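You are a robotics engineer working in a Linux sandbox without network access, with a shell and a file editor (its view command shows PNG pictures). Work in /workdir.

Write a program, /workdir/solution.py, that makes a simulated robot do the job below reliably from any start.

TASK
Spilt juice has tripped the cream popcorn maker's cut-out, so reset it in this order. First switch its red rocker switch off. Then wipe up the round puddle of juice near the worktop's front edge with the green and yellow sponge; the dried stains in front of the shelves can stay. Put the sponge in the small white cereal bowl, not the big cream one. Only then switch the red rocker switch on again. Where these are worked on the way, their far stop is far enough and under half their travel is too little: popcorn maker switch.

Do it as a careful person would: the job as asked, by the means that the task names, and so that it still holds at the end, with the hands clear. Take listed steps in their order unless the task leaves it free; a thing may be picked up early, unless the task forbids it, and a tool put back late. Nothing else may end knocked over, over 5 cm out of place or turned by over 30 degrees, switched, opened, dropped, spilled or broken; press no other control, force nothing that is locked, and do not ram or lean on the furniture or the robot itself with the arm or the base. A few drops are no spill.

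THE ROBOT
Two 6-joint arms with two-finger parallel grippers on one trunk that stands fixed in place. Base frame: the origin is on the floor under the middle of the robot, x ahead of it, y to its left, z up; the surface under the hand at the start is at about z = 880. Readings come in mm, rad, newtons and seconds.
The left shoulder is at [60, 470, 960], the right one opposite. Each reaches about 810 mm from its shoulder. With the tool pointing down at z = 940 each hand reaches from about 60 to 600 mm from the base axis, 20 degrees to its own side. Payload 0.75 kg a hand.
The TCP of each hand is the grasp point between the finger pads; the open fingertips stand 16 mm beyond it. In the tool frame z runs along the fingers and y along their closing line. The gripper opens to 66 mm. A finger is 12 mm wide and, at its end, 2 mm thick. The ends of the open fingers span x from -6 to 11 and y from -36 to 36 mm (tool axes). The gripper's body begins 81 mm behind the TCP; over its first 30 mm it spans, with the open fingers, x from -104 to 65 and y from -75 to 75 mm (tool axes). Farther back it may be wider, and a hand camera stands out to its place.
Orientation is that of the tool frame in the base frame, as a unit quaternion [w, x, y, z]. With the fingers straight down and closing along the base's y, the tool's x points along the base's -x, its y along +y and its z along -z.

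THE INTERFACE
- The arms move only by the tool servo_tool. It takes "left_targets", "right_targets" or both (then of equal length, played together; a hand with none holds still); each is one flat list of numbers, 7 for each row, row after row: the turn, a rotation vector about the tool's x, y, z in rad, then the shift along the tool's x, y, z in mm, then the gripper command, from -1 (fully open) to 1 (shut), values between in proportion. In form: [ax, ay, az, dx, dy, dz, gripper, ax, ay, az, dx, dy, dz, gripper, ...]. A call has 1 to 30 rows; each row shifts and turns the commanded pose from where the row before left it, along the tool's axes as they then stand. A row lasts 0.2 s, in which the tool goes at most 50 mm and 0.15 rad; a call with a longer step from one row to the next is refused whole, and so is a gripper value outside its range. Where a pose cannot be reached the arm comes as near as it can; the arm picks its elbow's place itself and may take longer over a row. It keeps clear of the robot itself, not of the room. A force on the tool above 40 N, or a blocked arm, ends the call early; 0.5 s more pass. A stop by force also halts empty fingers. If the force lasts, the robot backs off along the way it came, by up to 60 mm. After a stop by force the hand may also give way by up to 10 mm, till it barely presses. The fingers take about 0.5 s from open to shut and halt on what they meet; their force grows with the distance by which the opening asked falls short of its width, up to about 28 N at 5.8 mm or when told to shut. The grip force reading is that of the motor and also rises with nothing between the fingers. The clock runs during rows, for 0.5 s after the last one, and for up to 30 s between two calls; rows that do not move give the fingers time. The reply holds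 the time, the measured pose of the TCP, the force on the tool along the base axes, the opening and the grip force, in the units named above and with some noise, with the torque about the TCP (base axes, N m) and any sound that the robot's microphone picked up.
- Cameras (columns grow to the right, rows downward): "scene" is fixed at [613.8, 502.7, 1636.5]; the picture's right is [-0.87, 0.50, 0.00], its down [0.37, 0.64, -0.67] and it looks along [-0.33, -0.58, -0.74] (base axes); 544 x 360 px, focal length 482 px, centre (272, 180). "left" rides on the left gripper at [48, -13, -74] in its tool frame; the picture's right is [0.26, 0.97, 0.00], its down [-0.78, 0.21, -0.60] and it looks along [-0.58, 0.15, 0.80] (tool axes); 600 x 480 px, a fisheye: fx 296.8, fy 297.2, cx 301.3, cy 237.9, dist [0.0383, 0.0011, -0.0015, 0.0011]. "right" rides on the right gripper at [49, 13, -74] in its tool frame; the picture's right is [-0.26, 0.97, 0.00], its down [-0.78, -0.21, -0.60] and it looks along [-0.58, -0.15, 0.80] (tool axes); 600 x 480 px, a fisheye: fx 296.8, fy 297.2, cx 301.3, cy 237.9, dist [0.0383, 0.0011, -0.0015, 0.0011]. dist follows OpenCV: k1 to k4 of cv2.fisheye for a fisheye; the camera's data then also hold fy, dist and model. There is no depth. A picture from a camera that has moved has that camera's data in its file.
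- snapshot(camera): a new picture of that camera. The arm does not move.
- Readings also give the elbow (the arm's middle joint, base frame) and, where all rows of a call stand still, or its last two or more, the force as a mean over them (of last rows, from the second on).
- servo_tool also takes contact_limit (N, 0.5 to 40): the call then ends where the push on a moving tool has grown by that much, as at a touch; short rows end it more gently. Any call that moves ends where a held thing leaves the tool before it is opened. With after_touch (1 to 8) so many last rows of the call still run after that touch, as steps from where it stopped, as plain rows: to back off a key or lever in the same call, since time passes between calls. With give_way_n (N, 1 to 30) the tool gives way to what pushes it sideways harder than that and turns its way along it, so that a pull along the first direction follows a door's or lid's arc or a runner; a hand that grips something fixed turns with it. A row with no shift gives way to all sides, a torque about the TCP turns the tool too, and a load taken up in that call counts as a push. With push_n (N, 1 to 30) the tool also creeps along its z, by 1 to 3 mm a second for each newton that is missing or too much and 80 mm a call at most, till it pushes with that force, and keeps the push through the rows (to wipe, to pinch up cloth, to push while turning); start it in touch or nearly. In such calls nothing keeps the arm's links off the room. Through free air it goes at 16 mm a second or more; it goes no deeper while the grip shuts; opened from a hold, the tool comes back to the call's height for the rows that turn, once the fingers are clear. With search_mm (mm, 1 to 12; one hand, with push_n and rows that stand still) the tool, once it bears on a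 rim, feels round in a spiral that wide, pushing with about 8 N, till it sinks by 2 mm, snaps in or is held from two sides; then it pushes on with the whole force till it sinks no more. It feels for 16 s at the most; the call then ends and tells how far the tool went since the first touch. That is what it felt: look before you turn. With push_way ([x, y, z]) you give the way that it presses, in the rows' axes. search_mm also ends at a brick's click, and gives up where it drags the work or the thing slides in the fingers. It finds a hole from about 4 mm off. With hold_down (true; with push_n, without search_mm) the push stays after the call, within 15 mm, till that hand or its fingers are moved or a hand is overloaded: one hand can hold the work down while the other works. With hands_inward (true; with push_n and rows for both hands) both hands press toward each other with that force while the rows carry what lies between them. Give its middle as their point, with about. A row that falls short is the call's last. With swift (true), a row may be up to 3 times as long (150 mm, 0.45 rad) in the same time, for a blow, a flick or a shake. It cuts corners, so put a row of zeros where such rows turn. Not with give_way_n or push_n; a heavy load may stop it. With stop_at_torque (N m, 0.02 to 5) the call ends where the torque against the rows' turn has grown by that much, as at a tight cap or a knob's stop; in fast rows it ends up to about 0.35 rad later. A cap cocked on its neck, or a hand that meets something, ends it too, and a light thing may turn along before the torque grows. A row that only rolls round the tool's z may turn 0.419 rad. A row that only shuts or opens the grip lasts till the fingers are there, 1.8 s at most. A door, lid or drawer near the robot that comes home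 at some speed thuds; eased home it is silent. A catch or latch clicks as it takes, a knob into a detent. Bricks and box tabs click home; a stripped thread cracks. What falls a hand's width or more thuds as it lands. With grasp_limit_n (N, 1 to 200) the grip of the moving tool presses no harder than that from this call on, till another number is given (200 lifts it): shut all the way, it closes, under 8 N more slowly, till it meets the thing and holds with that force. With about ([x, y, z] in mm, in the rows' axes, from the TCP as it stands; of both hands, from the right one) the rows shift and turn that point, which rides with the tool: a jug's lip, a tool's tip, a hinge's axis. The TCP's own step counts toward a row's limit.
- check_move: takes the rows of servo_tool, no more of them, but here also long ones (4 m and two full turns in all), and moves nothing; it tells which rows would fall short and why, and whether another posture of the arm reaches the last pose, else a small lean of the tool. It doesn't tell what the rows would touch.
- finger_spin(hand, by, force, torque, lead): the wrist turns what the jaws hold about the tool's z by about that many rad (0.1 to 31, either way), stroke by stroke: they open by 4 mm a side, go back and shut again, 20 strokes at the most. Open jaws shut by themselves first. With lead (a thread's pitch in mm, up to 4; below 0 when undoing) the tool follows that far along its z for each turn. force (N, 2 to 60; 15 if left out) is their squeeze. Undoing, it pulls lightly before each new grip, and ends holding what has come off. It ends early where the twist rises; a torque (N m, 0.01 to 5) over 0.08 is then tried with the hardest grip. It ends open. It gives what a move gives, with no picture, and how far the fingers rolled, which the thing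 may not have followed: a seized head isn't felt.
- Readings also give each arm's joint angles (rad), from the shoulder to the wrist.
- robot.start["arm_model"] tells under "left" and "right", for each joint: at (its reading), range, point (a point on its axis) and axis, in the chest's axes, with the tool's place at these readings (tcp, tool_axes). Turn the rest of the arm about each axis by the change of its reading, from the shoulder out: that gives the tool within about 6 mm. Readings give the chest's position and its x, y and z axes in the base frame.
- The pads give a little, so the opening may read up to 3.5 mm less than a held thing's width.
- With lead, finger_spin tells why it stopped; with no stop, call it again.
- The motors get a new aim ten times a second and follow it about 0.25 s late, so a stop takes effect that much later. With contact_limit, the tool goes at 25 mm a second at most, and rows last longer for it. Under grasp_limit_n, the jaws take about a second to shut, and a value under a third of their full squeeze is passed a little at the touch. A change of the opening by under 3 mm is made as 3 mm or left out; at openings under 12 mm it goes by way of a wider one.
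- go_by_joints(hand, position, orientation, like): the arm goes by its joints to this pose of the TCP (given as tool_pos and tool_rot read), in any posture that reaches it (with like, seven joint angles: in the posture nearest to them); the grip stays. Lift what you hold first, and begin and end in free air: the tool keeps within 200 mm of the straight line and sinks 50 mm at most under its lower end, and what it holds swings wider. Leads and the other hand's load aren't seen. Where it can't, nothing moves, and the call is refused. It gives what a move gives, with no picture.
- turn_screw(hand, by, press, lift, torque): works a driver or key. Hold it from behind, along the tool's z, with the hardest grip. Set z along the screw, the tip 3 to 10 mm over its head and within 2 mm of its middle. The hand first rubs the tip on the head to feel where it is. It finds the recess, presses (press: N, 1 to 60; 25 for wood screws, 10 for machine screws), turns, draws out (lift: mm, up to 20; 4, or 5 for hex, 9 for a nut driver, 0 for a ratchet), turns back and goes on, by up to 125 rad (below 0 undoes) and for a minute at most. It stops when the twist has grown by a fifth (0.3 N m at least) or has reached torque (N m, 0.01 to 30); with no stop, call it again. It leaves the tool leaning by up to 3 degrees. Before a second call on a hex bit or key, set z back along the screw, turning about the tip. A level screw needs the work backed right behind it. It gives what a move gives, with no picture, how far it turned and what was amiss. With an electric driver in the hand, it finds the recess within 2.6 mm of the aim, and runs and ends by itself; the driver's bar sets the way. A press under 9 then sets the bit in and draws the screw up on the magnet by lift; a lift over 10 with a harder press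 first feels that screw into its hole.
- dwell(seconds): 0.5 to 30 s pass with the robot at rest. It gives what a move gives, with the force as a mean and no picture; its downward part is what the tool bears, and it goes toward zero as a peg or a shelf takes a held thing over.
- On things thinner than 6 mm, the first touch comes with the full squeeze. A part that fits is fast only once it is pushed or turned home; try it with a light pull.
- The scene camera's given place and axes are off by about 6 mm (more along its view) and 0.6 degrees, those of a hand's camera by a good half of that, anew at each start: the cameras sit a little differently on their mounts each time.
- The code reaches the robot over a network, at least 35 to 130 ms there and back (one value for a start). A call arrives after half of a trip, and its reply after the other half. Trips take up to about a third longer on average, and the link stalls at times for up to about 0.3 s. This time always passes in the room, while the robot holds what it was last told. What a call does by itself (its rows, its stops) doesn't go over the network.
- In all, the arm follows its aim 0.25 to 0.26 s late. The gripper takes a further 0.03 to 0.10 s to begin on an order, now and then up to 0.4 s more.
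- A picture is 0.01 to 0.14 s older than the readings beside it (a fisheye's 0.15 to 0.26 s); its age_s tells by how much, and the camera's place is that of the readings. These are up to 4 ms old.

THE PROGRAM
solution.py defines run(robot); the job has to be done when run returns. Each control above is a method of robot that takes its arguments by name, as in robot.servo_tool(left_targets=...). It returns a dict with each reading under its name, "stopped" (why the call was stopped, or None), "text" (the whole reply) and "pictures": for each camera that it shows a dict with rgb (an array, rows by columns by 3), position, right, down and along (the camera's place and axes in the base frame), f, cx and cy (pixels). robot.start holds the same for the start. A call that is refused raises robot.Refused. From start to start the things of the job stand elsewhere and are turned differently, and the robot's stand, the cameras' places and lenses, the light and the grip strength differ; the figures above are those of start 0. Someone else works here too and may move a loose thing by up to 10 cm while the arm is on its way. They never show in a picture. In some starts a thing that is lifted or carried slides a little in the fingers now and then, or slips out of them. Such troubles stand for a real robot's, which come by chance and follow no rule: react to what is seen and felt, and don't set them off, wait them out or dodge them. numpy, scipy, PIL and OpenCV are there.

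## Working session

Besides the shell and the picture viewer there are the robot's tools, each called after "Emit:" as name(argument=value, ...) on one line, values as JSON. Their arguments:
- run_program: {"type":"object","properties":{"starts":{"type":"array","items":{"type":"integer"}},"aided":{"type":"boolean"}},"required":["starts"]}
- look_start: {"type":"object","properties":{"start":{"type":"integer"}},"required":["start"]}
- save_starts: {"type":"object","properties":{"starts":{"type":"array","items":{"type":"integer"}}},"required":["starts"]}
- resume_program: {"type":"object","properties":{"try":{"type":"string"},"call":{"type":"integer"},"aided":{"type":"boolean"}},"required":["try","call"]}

Start 0 reads:
clock: 0.0
left_tool_pos: [271.1, 104.2, 1134.6]
left_tool_rot: [-0.003, 0.001, 1.0, 0.004]
left_contact_force: [0.6, -0.7, 0.6]
left_wrist_torque: [0.0, -0.04, -0.01]
left_finger_gap: 66.0
left_finger_force: 0.0
left_joint angles: [1.047, 0.29, 0.0, 0.927, 0.002, 1.936, 1.045]
left_elbow: [132.0, 345.9, 1230.1]
right_tool_pos: [312.7, -167.0, 1134.6]
right_tool_rot: [-0.003, 0.0, 1.0, -0.004]
right_contact_force: [0.2, -0.1, -0.6]
right_wrist_torque: [0.0, -0.06, -0.03]
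right_finger_gap: 66.0
right_finger_force: 0.0
right_joint angles: [0.876, 0.173, 0.0, 1.096, 0.0, 1.883, 0.876]
right_elbow: [129.9, -384.9, 1245.1]
chest position: [-0.0, -0.2, 960.0]
chest axes: [[1.0, -0.0002, 0.0], [0.0002, 1.0, 0.0], [0.0, 0.0, 1.0]]
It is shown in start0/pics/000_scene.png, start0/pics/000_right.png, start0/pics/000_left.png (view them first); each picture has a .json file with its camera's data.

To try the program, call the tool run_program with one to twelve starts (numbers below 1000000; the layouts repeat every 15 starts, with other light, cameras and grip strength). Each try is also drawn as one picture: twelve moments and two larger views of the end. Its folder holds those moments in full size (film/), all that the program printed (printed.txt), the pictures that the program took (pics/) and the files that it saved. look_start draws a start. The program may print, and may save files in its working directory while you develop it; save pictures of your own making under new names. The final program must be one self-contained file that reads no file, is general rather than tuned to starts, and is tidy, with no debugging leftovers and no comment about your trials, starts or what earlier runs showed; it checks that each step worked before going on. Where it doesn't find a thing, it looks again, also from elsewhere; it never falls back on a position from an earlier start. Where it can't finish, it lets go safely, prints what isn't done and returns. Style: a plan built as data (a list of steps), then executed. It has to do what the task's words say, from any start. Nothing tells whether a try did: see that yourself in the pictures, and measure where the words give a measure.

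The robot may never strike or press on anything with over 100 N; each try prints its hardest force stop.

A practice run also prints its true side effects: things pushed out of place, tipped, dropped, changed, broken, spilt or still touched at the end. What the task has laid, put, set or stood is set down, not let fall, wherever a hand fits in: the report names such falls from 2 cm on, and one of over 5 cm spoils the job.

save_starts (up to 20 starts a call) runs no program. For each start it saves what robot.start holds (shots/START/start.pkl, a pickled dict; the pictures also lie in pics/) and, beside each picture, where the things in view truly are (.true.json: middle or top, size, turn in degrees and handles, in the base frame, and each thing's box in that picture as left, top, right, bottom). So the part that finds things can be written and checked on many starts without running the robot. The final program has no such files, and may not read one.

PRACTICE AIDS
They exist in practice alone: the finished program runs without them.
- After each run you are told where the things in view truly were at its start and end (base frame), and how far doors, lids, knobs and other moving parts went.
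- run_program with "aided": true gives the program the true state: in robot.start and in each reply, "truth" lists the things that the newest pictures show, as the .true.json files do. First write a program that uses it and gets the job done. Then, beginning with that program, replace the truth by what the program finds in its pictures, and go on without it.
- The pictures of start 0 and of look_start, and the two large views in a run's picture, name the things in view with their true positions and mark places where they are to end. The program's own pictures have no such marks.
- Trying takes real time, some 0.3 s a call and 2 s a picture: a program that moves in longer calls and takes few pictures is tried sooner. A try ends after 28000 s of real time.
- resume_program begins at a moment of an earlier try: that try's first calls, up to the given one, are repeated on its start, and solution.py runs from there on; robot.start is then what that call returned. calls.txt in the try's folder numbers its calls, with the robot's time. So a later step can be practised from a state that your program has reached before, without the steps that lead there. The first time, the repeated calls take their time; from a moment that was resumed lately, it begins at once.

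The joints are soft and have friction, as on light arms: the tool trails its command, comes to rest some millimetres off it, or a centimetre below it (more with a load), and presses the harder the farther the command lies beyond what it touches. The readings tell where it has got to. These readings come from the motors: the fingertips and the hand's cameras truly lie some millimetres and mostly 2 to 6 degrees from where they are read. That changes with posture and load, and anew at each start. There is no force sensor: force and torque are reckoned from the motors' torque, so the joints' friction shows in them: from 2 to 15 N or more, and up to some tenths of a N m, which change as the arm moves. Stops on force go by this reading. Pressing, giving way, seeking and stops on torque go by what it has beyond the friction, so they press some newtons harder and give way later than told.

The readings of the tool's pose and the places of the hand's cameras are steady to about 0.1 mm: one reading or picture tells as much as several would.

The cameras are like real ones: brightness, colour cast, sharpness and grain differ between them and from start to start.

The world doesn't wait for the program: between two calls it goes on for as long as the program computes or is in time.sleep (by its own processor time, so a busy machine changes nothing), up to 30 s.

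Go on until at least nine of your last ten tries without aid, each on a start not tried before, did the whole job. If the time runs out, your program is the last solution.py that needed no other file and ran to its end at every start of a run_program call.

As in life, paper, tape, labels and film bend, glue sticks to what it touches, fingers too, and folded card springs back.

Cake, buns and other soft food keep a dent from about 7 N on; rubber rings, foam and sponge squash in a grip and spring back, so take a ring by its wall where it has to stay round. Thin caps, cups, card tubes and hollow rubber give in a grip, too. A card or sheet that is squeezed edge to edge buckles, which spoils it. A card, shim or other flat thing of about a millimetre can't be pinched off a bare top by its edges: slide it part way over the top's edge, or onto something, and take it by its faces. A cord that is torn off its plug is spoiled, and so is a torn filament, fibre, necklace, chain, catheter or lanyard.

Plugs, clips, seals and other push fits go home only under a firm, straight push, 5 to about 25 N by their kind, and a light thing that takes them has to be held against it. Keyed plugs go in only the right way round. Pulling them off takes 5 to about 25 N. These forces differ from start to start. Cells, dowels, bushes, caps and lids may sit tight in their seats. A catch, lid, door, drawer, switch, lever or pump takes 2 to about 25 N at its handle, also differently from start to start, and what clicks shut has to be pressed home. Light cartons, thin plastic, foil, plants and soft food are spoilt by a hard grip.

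```bash
cd /workdir; ls -laR . | head -50; cat start0/pics/*.json; nproc; free -g; python3 -c "import cv2, scipy, numpy, sys; print(cv2.__version__, scipy.__version__, numpy.__version__, sys.version)"; pip list 2>/dev/null
```

```text
.:
total 16
drwxr-xr-x  4 agent agent 4096 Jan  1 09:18 .
drwxr-xr-x 22 root  root  4096 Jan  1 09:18 ..
drwxr-xr-x  2 agent agent 4096 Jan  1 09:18 pics
drwxr-xr-x  3 agent agent 4096 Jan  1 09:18 start0

./pics:
total 8
drwxr-xr-x 2 agent agent 4096 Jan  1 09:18 .
drwxr-xr-x 4 agent agent 4096 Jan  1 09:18 ..

./start0:
total 12
drwxr-xr-x 3 agent agent 4096 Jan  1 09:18 .
drwxr-xr-x 4 agent agent 4096 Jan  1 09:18 ..
drwxr-xr-x 2 agent agent 4096 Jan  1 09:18 pics

./start0/pics:
total 1220
drwxr-xr-x 2 agent agent   4096 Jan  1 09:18 .
drwxr-xr-x 3 agent agent   4096 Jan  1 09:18 ..
-rw-r--r-- 1 agent agent    271 Jan  1  1970 000_left.json
-rw-r--r-- 1 agent agent 415764 Jan  1  1970 000_left.png
-rw-r--r-- 1 agent agent    275 Jan  1  1970 000_right.json
-rw-r--r-- 1 agent agent 427500 Jan  1  1970 000_right.png
-rw-r--r-- 1 agent agent    194 Jan  1  1970 000_scene.json
-rw-r--r-- 1 agent agent 377364 Jan  1  1970 000_scene.png
{"position": [223.2, 91.5, 1208.6], "right": [-0.2542, 0.9672, 0.0097], "down": [0.7792, 0.1989, 0.5944], "along": [0.5729, 0.1586, -0.8042], "f": 296.8, "cx": 301.3, "cy": 237.9, "fy": 297.2, "dist": [0.0383, 0.0011, -0.0015, 0.0011], "model": "fisheye", "age_s": 0.227}{"position": [264.0, -153.7, 1208.5], "right": [0.2562, 0.9665, -0.0095], "down": [0.7788, -0.2006, 0.5943], "along": [0.5726, -0.1597, -0.8042], "f": 296.8, "cx": 301.3, "cy": 237.9, "fy": 297.2, "dist": [0.0383, 0.0011, -0.0015, 0.0011], "model": "fisheye", "age_s": 0.192}{"position": [613.8, 502.7, 1636.5], "right": [-0.8687, 0.4953, 0.0],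 "down": [0.3672, 0.644, -0.6712], "along": [-0.3324, -0.583, -0.7413], "f": 482.4, "cx": 272.0, "cy": 180.0, "age_s": 0.039}2
               total        used        free      shared  buff/cache   available
Mem:               3           0           3           0           0           3
Swap:              0           0           0
4.12.0 1.16.1 2.3.5 3.13.15 (main, Aug  5 2026, 12:25:43) [GCC 15.3.0]
```

View /workdir/start0/pics/000_scene.png

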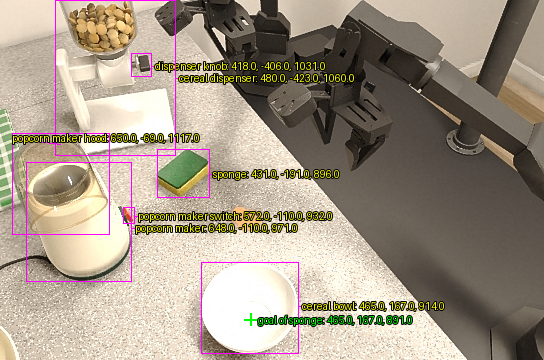

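View /workdir/start0/pics/000_right.png

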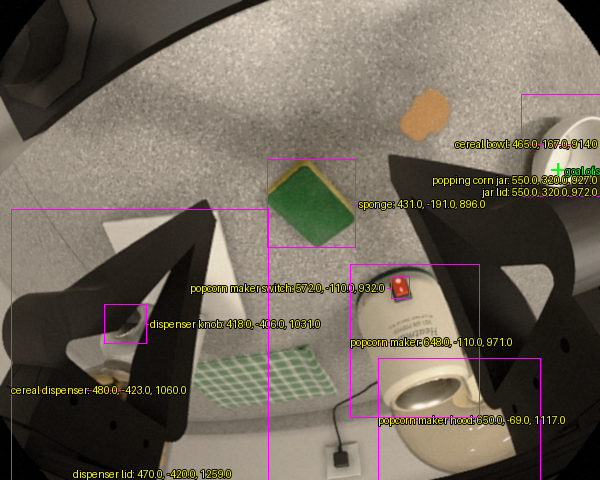

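View /workdir/start0/pics/000_left.png

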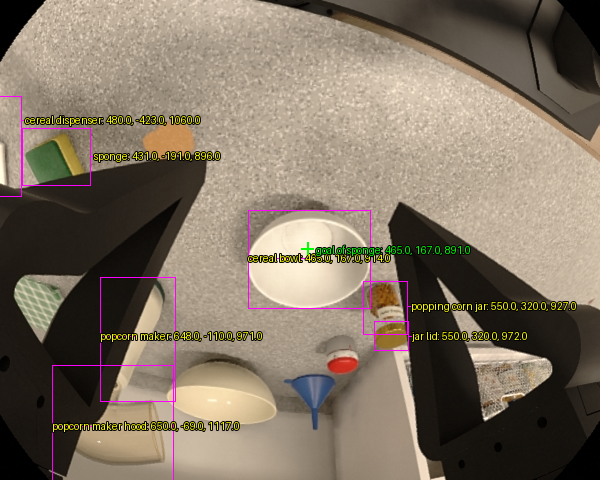

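Emit:
save_starts(starts=[0,1,2,3,4,5,6,7,8,9,10,11,12,13,14,15,16,17,18,19])

```text
shots/0: start.pkl, pics/000_scene.true.json, pics/000_right.true.json, pics/000_left.true.json
start 1: the simulator could not run this start; take another
shots/2: start.pkl, pics/000_scene.true.json, pics/000_right.true.json, pics/000_left.true.json
shots/3: start.pkl, pics/000_scene.true.json, pics/000_right.true.json, pics/000_left.true.json
shots/4: start.pkl, pics/000_scene.true.json, pics/000_right.true.json, pics/000_left.true.json
shots/5: start.pkl, pics/000_scene.true.json, pics/000_right.true.json, pics/000_left.true.json
shots/6: start.pkl, pics/000_scene.true.json, pics/000_right.true.json, pics/000_left.true.json
shots/7: start.pkl, pics/000_scene.true.json, pics/000_right.true.json, pics/000_left.true.json
shots/8: start.pkl, pics/000_scene.true.json, pics/000_right.true.json, pics/000_left.true.json
shots/9: start.pkl, pics/000_scene.true.json, pics/000_right.true.json, pics/000_left.true.json
shots/10: start.pkl, pics/000_scene.true.json, pics/000_right.true.json, pics/000_left.true.json
shots/11: start.pkl, pics/000_scene.true.json, pics/000_right.true.json, pics/000_left.true.json
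shots/12: start.pkl, pics/000_scene.true.json, pics/000_right.true.json, pics/000_left.true.json
start 13: the simulator could not run this start; take another
shots/14: start.pkl, pics/000_scene.true.json, pics/000_right.true.json, pics/000_left.true.json
shots/15: start.pkl, pics/000_scene.true.json, pics/000_right.true.json, pics/000_left.true.json
shots/16: start.pkl, pics/000_scene.true.json, pics/000_right.true.json, pics/000_left.true.json
shots/17: start.pkl, pics/000_scene.true.json, pics/000_right.true.json, pics/000_left.true.json
shots/18: start.pkl, pics/000_scene.true.json, pics/000_right.true.json, pics/000_left.true.json
shots/19: start.pkl, pics/000_scene.true.json, pics/000_right.true.json, pics/000_left.true.json
```

```bash
cd /workdir; ls -R shots/0; cat shots/0/pics/000_scene.true.json; echo; cat shots/0/pics/000_right.true.json; python3 -c "
import pickle, pprint
d=pickle.load(open('shots/0/start.pkl','rb'))
for k,v in d.items():
    if k=='pictures':
        for c,p in v.items(): print(c,{a:(b.shape if a=='rgb' else b) for a,b in p.items()})
    else: print(k, ':', v)
"
```

```text
shots/0:
pics
start.pkl

shots/0/pics:
000_left.json
000_left.png
000_left.true.json
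000_right.json
000_right.png
000_right.true.json
000_scene.json
000_scene.png
000_scene.true.json
{"time_s": 0.0, "things": [{"name": "popcorn maker switch", "centre": [572.0, -110.0, 932.0], "handles": [[570.0, -110.0, 942.0], [566.0, -110.0, 924.0]], "moves": "turns", "axis": [0.0, 1.0, 0.0], "pivot": [575.0, -110.0, 931.0], "now": 12.0, "shut_open": [-12.0, 12.0], "box": [123, 207, 134, 223]}, {"name": "sponge", "centre": [431.0, -191.0, 896.0], "corners": [[484.0, -201.0, 883.0], [460.0, -146.0, 897.0], [378.0, -181.0, 909.0], [401.0, -236.0, 883.0]], "top_z": 912.0, "box": [157, 149, 209, 197]}, {"name": "cereal bowl", "centre": [465.0, 167.0, 914.0], "size": [150.0, 148.0, 68.0], "yaw": -119.0, "tilt": 0, "foot_top_z": [880.0, 948.0], "box": [201, 262, 298, 353]}, {"name": "dispenser knob", "centre": [418.0, -406.0, 1031.0], "handles": [[410.0, -404.0, 1031.0]], "moves": "turns", "axis": [0.97, -0.26, 0.0], "pivot": [431.0, -410.0, 1031.0], "now": -0.0, "shut_open": [0.0, 360.0], "box": [131, 53, 151, 76]}, {"name": "dispenser lid", "centre": [470.0, -420.0, 1259.0], "size": [136.0, 136.0, 37.0], "yaw": -105.0, "tilt": 0, "foot_top_z": [1240.0, 1277.0]}, {"name": "cereal dispenser", "centre": [480.0, -423.0, 1060.0], "size": [184.0, 210.0, 360.0], "yaw": -105.0, "tilt": 0, "foot_top_z": [880.0, 1240.0], "box": [55, 0, 175, 155]}, {"name": "popcorn maker hood", "centre": [650.0, -69.0, 1117.0], "size": [106.0, 182.0, 113.0], "yaw": 180.0, "tilt": 0, "foot_top_z": [1060.0, 1173.0], "box": [12, 133, 109, 234]}, {"name": "jar lid", "centre": [550.0, 320.0, 972.0], "size": [55.0, 54.0, 13.0], "yaw": -80.0, "tilt": 0, "foot_top_z": [965.0, 978.0]}, {"name": "popcorn maker", "centre": [648.0, -110.0, 971.0], "size": [146.0, 142.0, 182.0], "yaw": 180.0, "tilt": 0, "foot_top_z":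 [880.0, 1062.0], "box": [26, 162, 131, 281]}, {"name": "popping corn jar", "centre": [550.0, 320.0, 927.0], "size": [54.0, 54.0, 95.0], "yaw": -80.0, "tilt": 0, "foot_top_z": [880.0, 975.0]}]}
{"time_s": 0.0, "things": [{"name": "popcorn maker switch", "centre": [572.0, -110.0, 932.0], "handles": [[570.0, -110.0, 942.0], [566.0, -110.0, 924.0]], "moves": "turns", "axis": [0.0, 1.0, 0.0], "pivot": [575.0, -110.0, 931.0], "now": 12.0, "shut_open": [-12.0, 12.0], "box": [391, 276, 409, 298]}, {"name": "sponge", "centre": [431.0, -191.0, 896.0], "corners": [[484.0, -201.0, 883.0], [460.0, -146.0, 897.0], [378.0, -181.0, 909.0], [401.0, -236.0, 883.0]], "top_z": 912.0, "box": [267, 159, 355, 247]}, {"name": "cereal bowl", "centre": [465.0, 167.0, 914.0], "size": [150.0, 148.0, 68.0], "yaw": -119.0, "tilt": 0, "foot_top_z": [880.0, 948.0], "box": [521, 94, 623, 196]}, {"name": "dispenser knob", "centre": [418.0, -406.0, 1031.0], "handles": [[410.0, -404.0, 1031.0]], "moves": "turns", "axis": [0.97, -0.26, 0.0], "pivot": [431.0, -410.0, 1031.0], "now": -0.0, "shut_open": [0.0, 360.0], "box": [104, 304, 146, 343]}, {"name": "dispenser lid", "centre": [470.0, -420.0, 1259.0], "size": [136.0, 136.0, 37.0], "yaw": -105.0, "tilt": 0, "foot_top_z": [1240.0, 1277.0], "box": [73, 530, 152, 570]}, {"name": "cereal dispenser", "centre": [480.0, -423.0, 1060.0], "size": [184.0, 210.0, 360.0], "yaw": -105.0, "tilt": 0, "foot_top_z": [880.0, 1240.0], "box": [11, 209, 268, 577]}, {"name": "popcorn maker hood", "centre": [650.0, -69.0, 1117.0], "size": [106.0, 182.0, 113.0], "yaw": 180.0, "tilt": 0, "foot_top_z": [1060.0, 1173.0], "box": [378, 358, 540, 486]}, {"name": "jar lid", "centre": [550.0, 320.0, 972.0], "size": [55.0, 54.0, 13.0], "yaw": -80.0, "tilt": 0, "foot_top_z": [965.0, 978.0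], "box": [642, 190, 655, 211]}, {"name": "popcorn maker", "centre": [648.0, -110.0, 971.0], "size": [146.0, 142.0, 182.0], "yaw": 180.0, "tilt": 0, "foot_top_z": [880.0, 1062.0], "box": [350, 264, 479, 417]}, {"name": "popping corn jar", "centre": [550.0, 320.0, 927.0], "size": [54.0, 54.0, 95.0], "yaw": -80.0, "tilt": 0, "foot_top_z": [880.0, 975.0], "box": [612, 169, 646, 195]}]}stopped : None
text : clock: 0.0
left_tool_pos: [271.1, 104.2, 1134.6]
left_tool_rot: [-0.003, 0.001, 1.0, 0.004]
left_contact_force: [0.6, -0.7, 0.6]
left_wrist_torque: [0.0, -0.04, -0.01]
left_finger_gap: 66.0
left_finger_force: 0.0
left_joint angles: [1.047, 0.29, 0.0, 0.927, 0.002, 1.936, 1.045]
left_elbow: [132.0, 345.9, 1230.1]
right_tool_pos: [312.7, -167.0, 1134.6]
right_tool_rot: [-0.003, 0.0, 1.0, -0.004]
right_contact_force: [0.2, -0.1, -0.6]
right_wrist_torque: [0.0, -0.06, -0.03]
right_finger_gap: 66.0
right_finger_force: 0.0
right_joint angles: [0.876, 0.173, 0.0, 1.096, 0.0, 1.883, 0.876]
right_elbow: [129.9, -384.9, 1245.1]
chest position: [-0.0, -0.2, 960.0]
chest axes: [[1.0, -0.0002, 0.0], [0.0002, 1.0, 0.0], [0.0, 0.0, 1.0]]
clock : 0.0
left_tool_pos : [271.1, 104.2, 1134.6]
left_tool_rot : [-0.003, 0.001, 1.0, 0.004]
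left_contact_force : [0.6, -0.7, 0.6]
left_wrist_torque : [0.0, -0.04, -0.01]
left_finger_gap : 66.0
left_finger_force : 0.0
left_joint angles : [1.047, 0.29, 0.0, 0.927, 0.002, 1.936, 1.045]
left_elbow : [132.0, 345.9, 1230.1]
right_tool_pos : [312.7, -167.0, 1134.6]
right_tool_rot : [-0.003, 0.0, 1.0, -0.004]
right_contact_force : [0.2, -0.1, -0.6]
right_wrist_torque : [0.0, -0.06, -0.03]
right_finger_gap : 66.0
right_finger_force : 0.0
right_joint angles : [0.876, 0.173, 0.0, 1.096, 0.0, 1.883, 0.876]
right_elbow : [129.9, -384.9, 1245.1]
chest position : [-0.0, -0.2, 960.0]
chest axes : [[1.0, -0.0002, 0.0], [0.0002, 1.0, 0.0], [0.0, 0.0, 1.0]]
scene {'position': array([ 613.8,  502.7, 1636.5]), 'right': array([-0.8687,  0.4953,  0.    ]), 'down': array([ 0.3672,  0.644 , -0.6712]), 'along': array([-0.3324, -0.583 , -0.7413]), 'f': 482.4, 'cx': 272.0, 'cy': 180.0, 'age_s': 0.039, 'rgb': (360, 544, 3)}
right {'position': array([ 264. , -153.7, 1208.5]), 'right': array([ 0.2562,  0.9665, -0.0095]), 'down': array([ 0.7788, -0.2006,  0.5943]), 'along': array([ 0.5726, -0.1597, -0.8042]), 'f': 296.8, 'cx': 301.3, 'cy': 237.9, 'fy': 297.2, 'dist': array([ 0.0383,  0.0011, -0.0015,  0.0011]), 'model': 'fisheye', 'age_s': 0.192, 'rgb': (480, 600, 3)}
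left {'position': array([ 223.2,   91.5, 1208.6]), 'right': array([-0.2542,  0.9672,  0.0097]), 'down': array([0.7792, 0.1989, 0.5944]), 'along': array([ 0.5729,  0.1586, -0.8042]), 'f': 296.8, 'cx': 301.3, 'cy': 237.9, 'fy': 297.2, 'dist': array([ 0.0383,  0.0011, -0.0015,  0.0011]), 'model': 'fisheye', 'age_s': 0.227, 'rgb': (480, 600, 3)}
arm_model : {'left': {'at': [1.04685, 0.29042, 0.0, 0.92677, 0.00105, 1.9354, 1.04493], 'range': [[-3.05433, 3.05433], [-1.81514, 1.22173], [0.0, 0.0], [0.03491, 3.10669], [-3.05433, 3.05433], [-1.8326, 2.19911], [-3.05433, 3.05433]], 'point': [[60.0, 470.0, -48.0], [60.0, 470.0, 0.0], [60.0, 470.0, 0.0], [131.5, 346.2, 270.4], [225.4, 183.8, 339.7], [272.3, 102.5, 374.3], [271.6, 103.5, 269.5]], 'axis': [[0.0, 0.0, -1.0], [0.8659, 0.5003, 0.0], [0.0, 0.0, 0.0], [0.8659, 0.5003, 0.0], [-0.4693, 0.8123, -0.3463], [0.8661, 0.5, -0.001], [0.0063, -0.009, 0.9999]], 'slides': [False, False, False, False, False, False, False], 'tcp': [271.1, 104.3, 174.5], 'tool_axes': [[-1.0, 0.0014, 0.0056], [0.0015, 1.0, 0.009], [-0.0055, 0.009, -0.9999]]}, 'right': {'at': [0.8765, 0.17296, 0.0, 1.09659, -0.00035, 1.88251, 0.87528], 'range': [[-3.05433, 3.05433], [-1.81514, 1.22173], [0.0, 0.0], [0.03491, 3.10669], [-3.05433, 3.05433], [-1.8326, 2.19911], [-3.05433, 3.05433]], 'point': [[60.0, -470.0, -48.1], [60.0, -470.0, 0.0], [60.0, -470.0, 0.0], [130.6, -385.3, 285.3], [252.8, -238.5, 344.6], [313.9, -165.1, 374.3], [313.2, -166.0, 269.6]], 'axis': [[0.0, 0.0, 1.0], [-0.7685, 0.6399, 0.0], [0.0, 0.0, 0.0], [-0.7685, 0.6399, 0.0], [0.6111, 0.7338, 0.2968], [-0.7684, 0.64, -0.0003], [-0.0063, -0.0081, -0.9999]], 'slides': [False, False, False, False, False, False, False], 'tcp': [312.7, -166.7, 174.6], 'tool_axes': [[-1.0, -0.0002, 0.0055], [-0.0002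, 1.0, -0.0081], [-0.0055, -0.0081, -1.0]]}}
```

```bash
cd /workdir; mkdir -p w; cat > w/mont.py <<'E'
import sys, cv2, numpy as np, glob, os
def mont(files, out, cols=3, scale=1.0, labels=None):
    ims=[]
    for i,f in enumerate(files):
        im=cv2.imread(f) if isinstance(f,str) else f.copy()
        if scale!=1: im=cv2.resize(im,None,fx=scale,fy=scale,interpolation=cv2.INTER_AREA if scale<1 else cv2.INTER_CUBIC)
        cv2.putText(im,str(labels[i] if labels else (f if isinstance(f,str) else i)),(4,16),cv2.FONT_HERSHEY_SIMPLEX,0.5,(255,0,255),1)
        ims.append(im)
    H=max(i.shape[0] for i in ims); W=max(i.shape[1] for i in ims)
    rows=(len(ims)+cols-1)//cols
    M=np.zeros((rows*H,cols*W,3),np.uint8)
    for k,im in enumerate(ims):
        M[k//cols*H:k//cols*H+im.shape[0],k%cols*W:k%cols*W+im.shape[1]]=im
    cv2.imwrite(out,M)
if __name__=='__main__':
    mont(sys.argv[4:],sys.argv[1],int(sys.argv[2]),float(sys.argv[3]))
E
python3 w/mont.py w/m1.png 3 1 $(for s in 0 2 3 4 5 6 7 8 9; do echo shots/$s/pics/000_scene.png; done)
python3 w/mont.py w/m2.png 3 1 $(for s in 10 11 12 14 15 16 17 18 19; do echo shots/$s/pics/000_scene.png; done)
```

```text
(no output)
```

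View /workdir/w/m1.png

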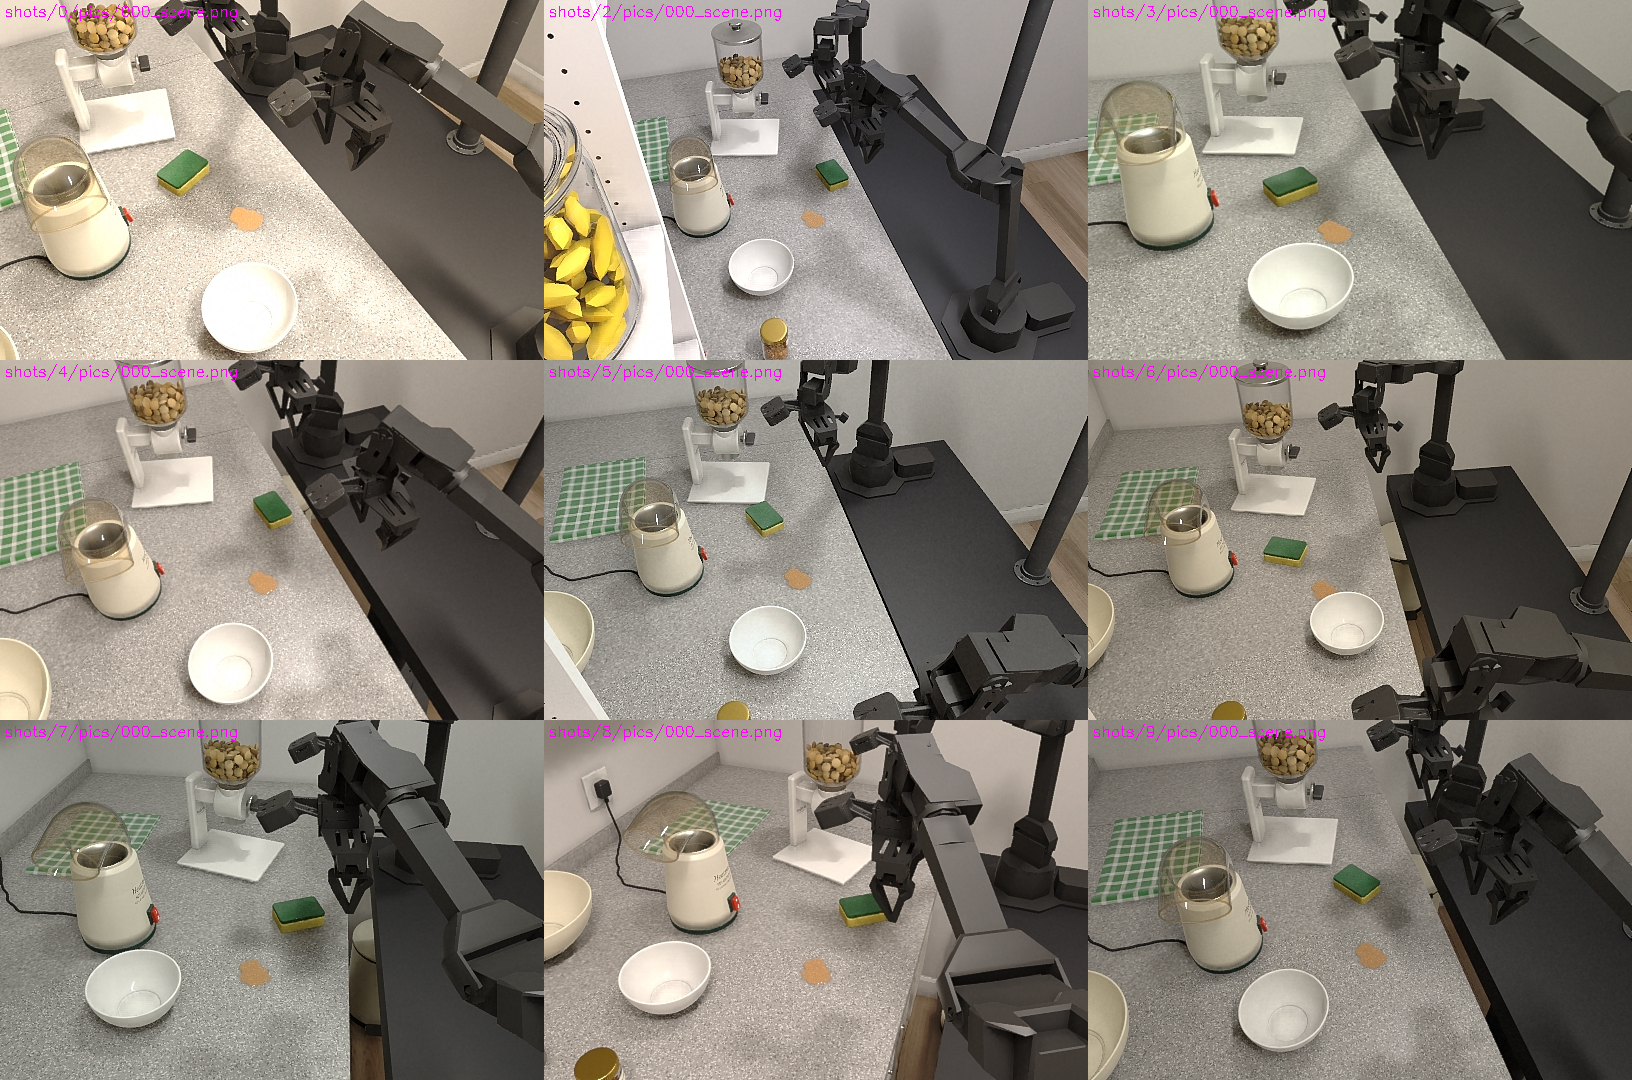

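View /workdir/w/m2.png

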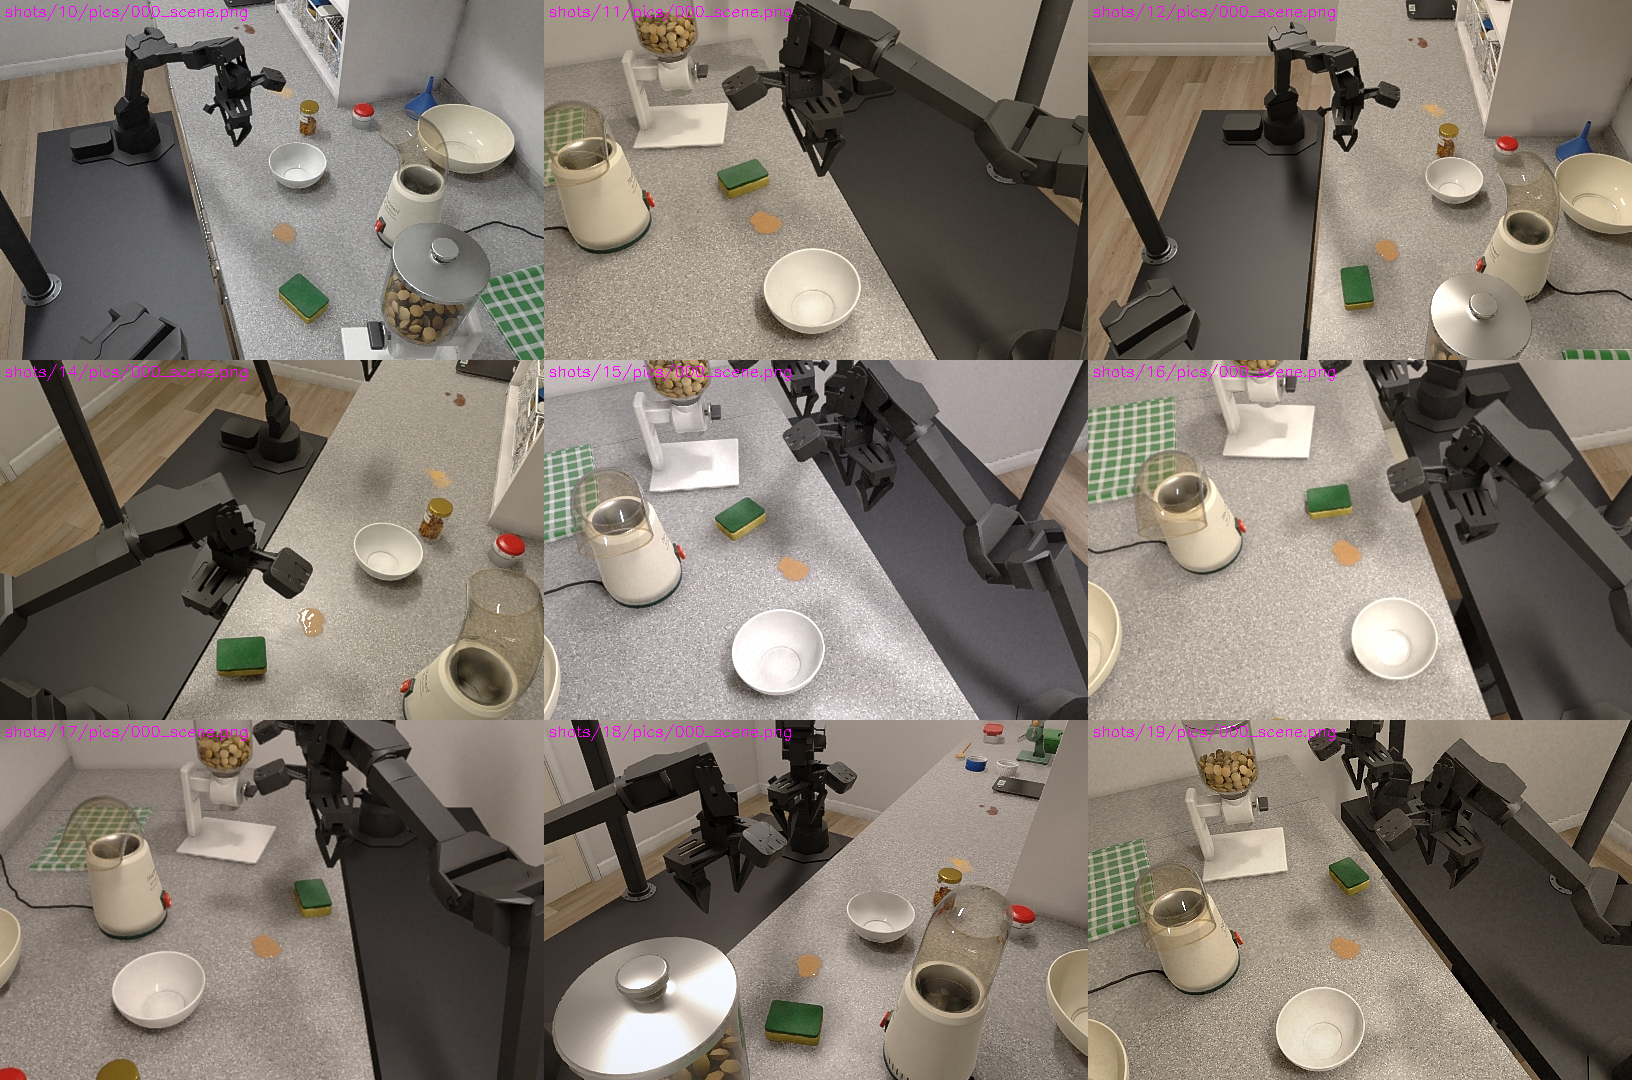

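```bash
cd /workdir; cat > w/tab.py <<'E'
import json,glob,pickle,numpy as np,sys
for s in sorted(int(x.split('/')[1]) for x in glob.glob('shots/*')):
    T={}
    for c in ['scene','left','right']:
        for t in json.load(open(f'shots/{s}/pics/000_{c}.true.json'))['things']: T[t['name']]=t
    d=pickle.load(open(f'shots/{s}/start.pkl','rb'))
    sw=T.get('popcorn maker switch',{}); sp=T.get('sponge',{}); 
    c=np.array(sp['corners']); e=c[2]-c[1]; e2=c[1]-c[0]
    print(s,'sw',sw.get('centre'),sw.get('axis'),sw.get('now'),'pm',T['popcorn maker']['centre'][:2],T['popcorn maker']['yaw'],'sp',sp['centre'],round(np.degrees(np.arctan2(e[1],e[0]))%180),np.hypot(*e[:2]).round(),np.hypot(*e2[:2]).round(),'bowl',T['cereal bowl']['centre'],'disp',T['cereal dispenser']['centre'][:2],'L',d['left_tool_pos'],'R',d['right_tool_pos'],'chest',d['chest position'])
E
python3 w/tab.py
python3 w/mont.py w/m1.png 3 0.9 $(for s in 0 2 3 4 5 6 7 8 9; do echo shots/$s/pics/000_right.png; done)
python3 w/mont.py w/m2.png 3 0.9 $(for s in 10 11 12 14 15 16 17 18 19; do echo shots/$s/pics/000_right.png; done)
```

```text
0 sw [572.0, -110.0, 932.0] [0.0, 1.0, 0.0] 12.0 pm [648.0, -110.0] 180.0 sp [431.0, -191.0, 896.0] 23 89.0 60.0 bowl [465.0, 167.0, 914.0] disp [480.0, -423.0] L [271.1, 104.2, 1134.6] R [312.7, -167.0, 1134.6] chest [-0.0, -0.2, 960.0]
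2 sw [572.0, -10.0, 932.0] [0.0, 1.0, 0.0] 12.0 pm [648.0, -10.0] -180.0 sp [273.0, -66.0, 896.0] 9 61.0 89.0 bowl [538.0, 230.0, 914.0] disp [480.0, -323.0] L [265.3, 118.7, 1134.0] R [271.5, -101.1, 1134.1] chest [-0.1, 0.1, 960.3]
3 sw [572.0, -110.0, 932.0] [0.0, 1.0, 0.0] 12.0 pm [648.0, -110.0] -180.0 sp [429.0, -172.0, 896.0] 22 90.0 61.0 bowl [452.0, 140.0, 914.0] disp [480.0, -423.0] L [271.2, 103.4, 1134.3] R [298.2, -189.7, 1135.2] chest [-0.1, -0.0, 959.9]Traceback (most recent call last):
  File "/workdir/w/tab.py", line 9, in <module>
    print(s,'sw',sw.get('centre'),sw.get('axis'),sw.get('now'),'pm',T['popcorn maker']['centre'][:2],T['popcorn maker']['yaw'],'sp',sp['centre'],round(np.degrees(np.arctan2(e[1],e[0]))%180),np.hypot(*e[:2]).round(),np.hypot(*e2[:2]).round(),'bowl',T['cereal bowl']['centre'],'disp',T['cereal dispenser']['centre'][:2],'L',d['left_tool_pos'],'R',d['right_tool_pos'],'chest',d['chest position'])
                                                                    ~^^^^^^^^^^^^^^^^^
KeyError: 'popcorn maker'
```

View /workdir/w/m1.png

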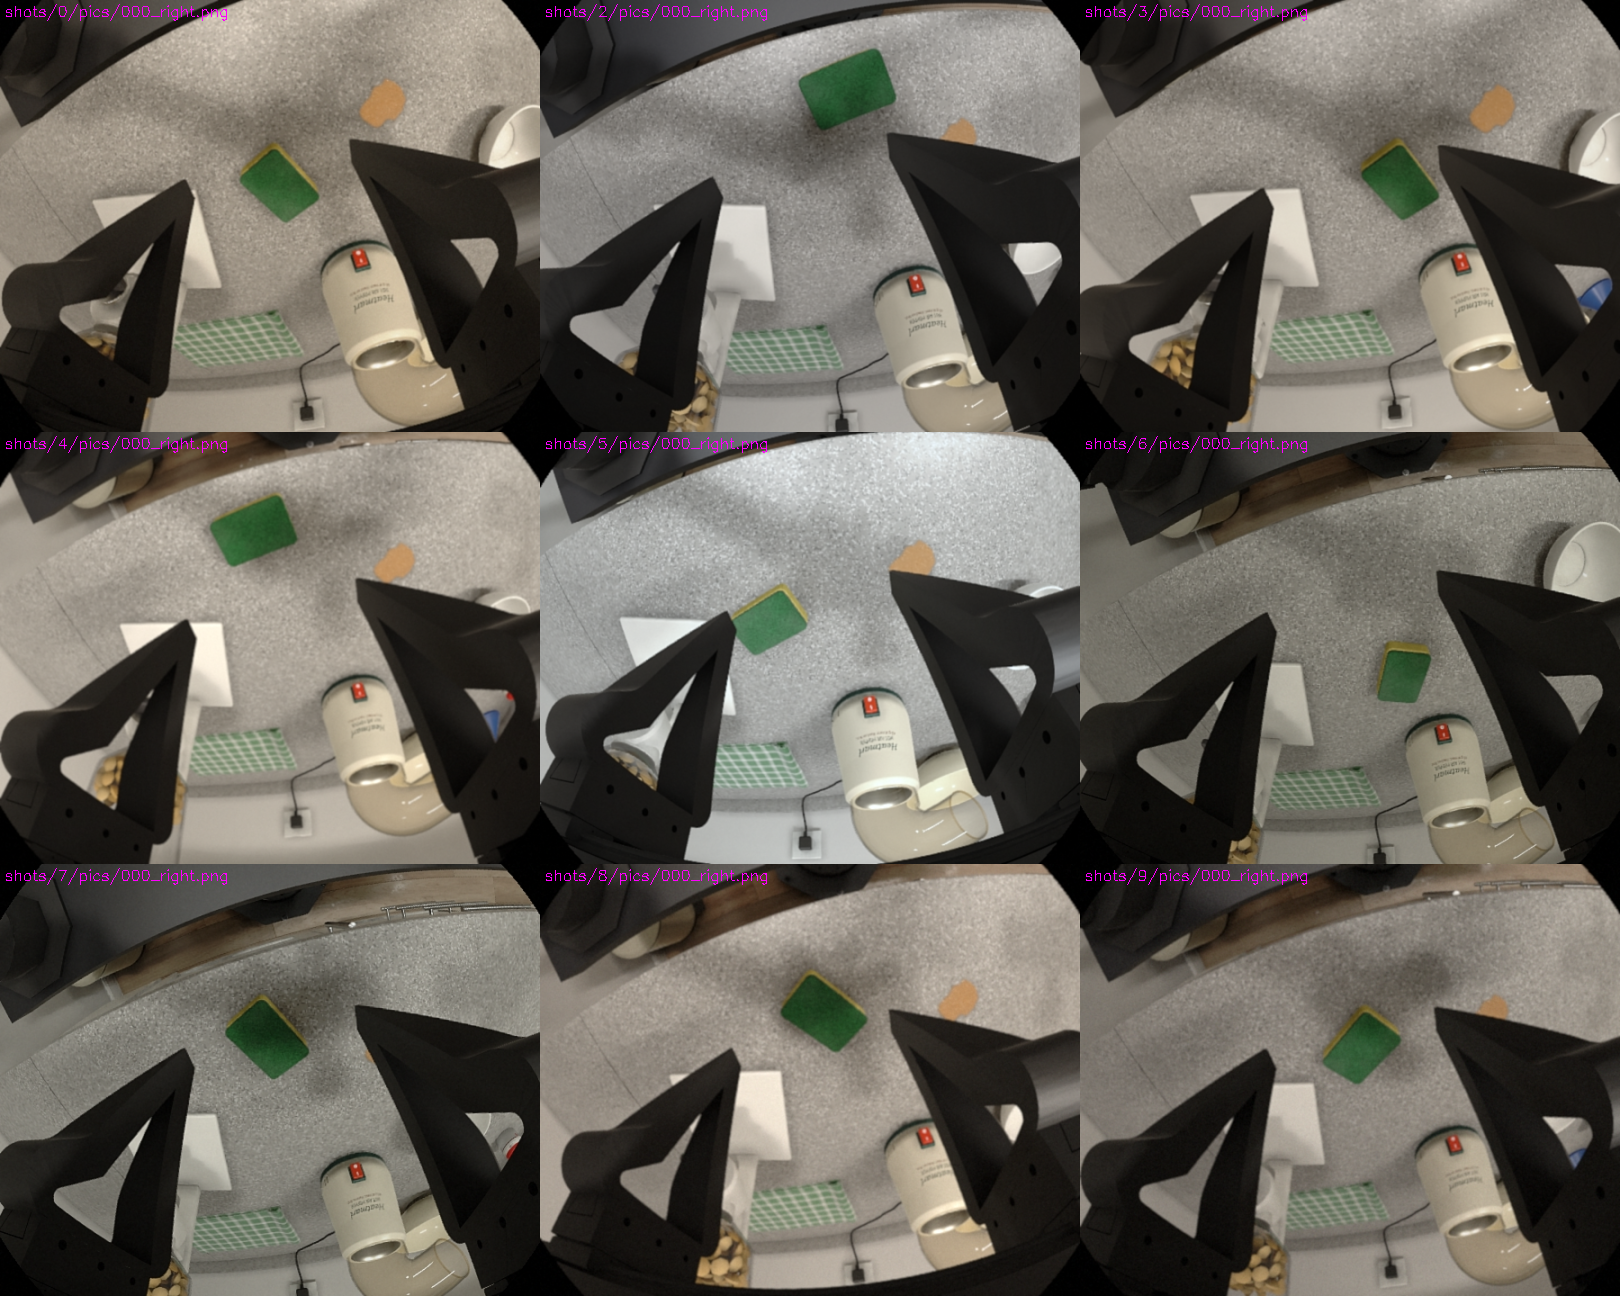

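```bash
cd /workdir; cat > w/tab.py <<'E'
import json,glob,pickle,numpy as np,sys
names=set()
for s in sorted(int(x.split('/')[1]) for x in glob.glob('shots/*')):
    T={}
    try:
      for c in ['scene','left','right']:
        for t in json.load(open(f'shots/{s}/pics/000_{c}.true.json'))['things']: T[t['name']]=t
    except FileNotFoundError: continue
    names|=set(T)
    d=pickle.load(open(f'shots/{s}/start.pkl','rb'))
    sw=T.get('popcorn maker switch',{}); sp=T.get('sponge',{}); 
    c=np.array(sp['corners']); e=c[2]-c[1]; e2=c[1]-c[0]
    if np.hypot(*e[:2])<np.hypot(*e2[:2]): e,e2=e2,e
    g=lambda n:T.get(n,{}).get('centre',[0,0])[:2]
    print(s,'sw',sw.get('centre'),sw.get('axis'),sw.get('now'),'sp',sp['centre'],round(np.degrees(np.arctan2(e[1],e[0]))%180),np.hypot(*e[:2]).round(),np.hypot(*e2[:2]).round(),'bowl',g('cereal bowl'),'disp',g('cereal dispenser'),'jar',g('popping corn jar'),'L',np.round(d['left_tool_pos']),'R',np.round(d['right_tool_pos']))
print(names)
E
python3 w/tab.py
```

```text
0 sw [572.0, -110.0, 932.0] [0.0, 1.0, 0.0] 12.0 sp [431.0, -191.0, 896.0] 23 89.0 60.0 bowl [465.0, 167.0] disp [480.0, -423.0] jar [550.0, 320.0] L [ 271.  104. 1135.] R [ 313. -167. 1135.]
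2 sw [572.0, -10.0, 932.0] [0.0, 1.0, 0.0] 12.0 sp [273.0, -66.0, 896.0] 100 89.0 61.0 bowl [538.0, 230.0] disp [480.0, -323.0] jar [0, 0] L [ 265.  119. 1134.] R [ 272. -101. 1134.]
3 sw [572.0, -110.0, 932.0] [0.0, 1.0, 0.0] 12.0 sp [429.0, -172.0, 896.0] 22 90.0 61.0 bowl [452.0, 140.0] disp [480.0, -423.0] jar [550.0, 320.0] L [ 271.  103. 1134.] R [ 298. -190. 1135.]
4 sw [622.0, -110.0, 932.0] [0.0, 1.0, 0.0] 12.0 sp [324.0, -216.0, 896.0] 98 89.0 61.0 bowl [544.0, 149.0] disp [530.0, -423.0] jar [600.0, 320.0] L [ 272.  103. 1134.] R [ 298. -192. 1164.]
5 sw [572.0, -160.0, 932.0] [0.0, 1.0, 0.0] 12.0 sp [412.0, -287.0, 896.0] 111 90.0 60.0 bowl [467.0, 109.0] disp [480.0, -473.0] jar [0, 0] L [ 300.  470. 1158.] R [ 291. -203. 1136.]
6 sw [622.0, -160.0, 932.0] [0.0, 1.0, 0.0] 12.0 sp [504.0, -210.0, 896.0] 159 90.0 59.0 bowl [382.0, 69.0] disp [530.0, -473.0] jar [0, 0] L [ 300.  470. 1158.] R [ 280. -216. 1136.]
7 sw [622.0, -60.0, 932.0] [0.0, 1.0, 0.0] 12.0 sp [351.0, -141.0, 896.0] 25 89.0 60.0 bowl [596.0, 129.0] disp [530.0, -373.0] jar [0, 0] L [ 275.   94. 1134.] R [ 264. -120. 1134.]
8 sw [622.0, -60.0, 932.0] [0.0, 1.0, 0.0] 12.0 sp [381.0, -172.0, 896.0] 35 90.0 59.0 bowl [635.0, 167.0] disp [530.0, -373.0] jar [0, 0] L [ 276.   92. 1134.] R [ 310. -172. 1135.]
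9 sw [622.0, -110.0, 932.0] [0.0, 1.0, 0.0] 12.0 sp [408.0, -222.0, 896.0] 126 89.0 61.0 bowl [597.0, 91.0] disp [530.0, -423.0] jar [600.0, 320.0] L [ 276.   88. 1134.] R [ 282. -215. 1135.]
10 sw [572.0, -110.0, 932.0] [0.0, 1.0, 0.0] 12.0 sp [350.0, -223.0, 896.0] 117 89.0 60.0 bowl [455.0, 138.0] disp [480.0, -423.0] jar [550.0, 320.0] L [ 280.   78. 1134.] R [ 225. -678. 1157.]
11 sw [572.0, -60.0, 932.0] [0.0, 1.0, 0.0] 12.0 sp [384.0, -108.0, 896.0] 12 90.0 59.0 bowl [346.0, 246.0] disp [479.0, -373.0] jar [550.0, 370.0] L [ 313.  167. 1135.] R [ 260. -649. 1126.]
12 sw [572.0, -110.0, 932.0] [0.0, 1.0, 0.0] 12.0 sp [297.0, -146.0, 896.0] 98 90.0 60.0 bowl [548.0, 160.0] disp [480.0, -423.0] jar [550.0, 320.0] L [ 275.   94. 1134.] R [ 237. -673. 1125.]
14 sw [572.0, -160.0, 932.0] [0.0, 1.0, 0.0] 12.0 sp [274.0, -213.0, 896.0] 27 90.0 60.0 bowl [468.0, 124.0] disp [480.0, -473.0] jar [550.0, 270.0] L [ 301.  470. 1158.] R [ 274. -225. 1136.]
15 sw [572.0, -110.0, 932.0] [0.0, 1.0, 0.0] 12.0 sp [431.0, -191.0, 896.0] 23 89.0 60.0 bowl [465.0, 167.0] disp [480.0, -423.0] jar [550.0, 320.0] L [ 286.   54. 1134.] R [ 293. -200. 1135.]
16 sw [622.0, -110.0, 932.0] [0.0, 1.0, 0.0] 12.0 sp [430.0, -160.0, 896.0] 177 89.0 59.0 bowl [381.0, 197.0] disp [530.0, -423.0] jar [600.0, 320.0] L [ 269.  108. 1134.] R [ 308. -176. 1135.]
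17 sw [572.0, -10.0, 932.0] [0.0, 1.0, 0.0] 12.0 sp [273.0, -66.0, 896.0] 100 89.0 61.0 bowl [538.0, 230.0] disp [480.0, -323.0] jar [0, 0] L [ 266.  118. 1134.] R [ 271. -105. 1134.]
18 sw [572.0, -110.0, 932.0] [0.0, 1.0, 0.0] 12.0 sp [429.0, -172.0, 896.0] 22 90.0 61.0 bowl [452.0, 140.0] disp [480.0, -423.0] jar [550.0, 320.0] L [ 277.   88. 1134.] R [ 308. -175. 1135.]
19 sw [622.0, -110.0, 932.0] [0.0, 1.0, 0.0] 12.0 sp [324.0, -216.0, 896.0] 98 89.0 61.0 bowl [544.0, 149.0] disp [530.0, -423.0] jar [0, 0] L [ 283.   66. 1133.] R [ 291. -202. 1135.]
{'cereal dispenser', 'popcorn maker hood', 'jar lid', 'cereal bowl', 'dispenser lid', 'sponge', 'popping corn jar', 'dispenser knob', 'popcorn maker', 'popcorn maker switch'}
```

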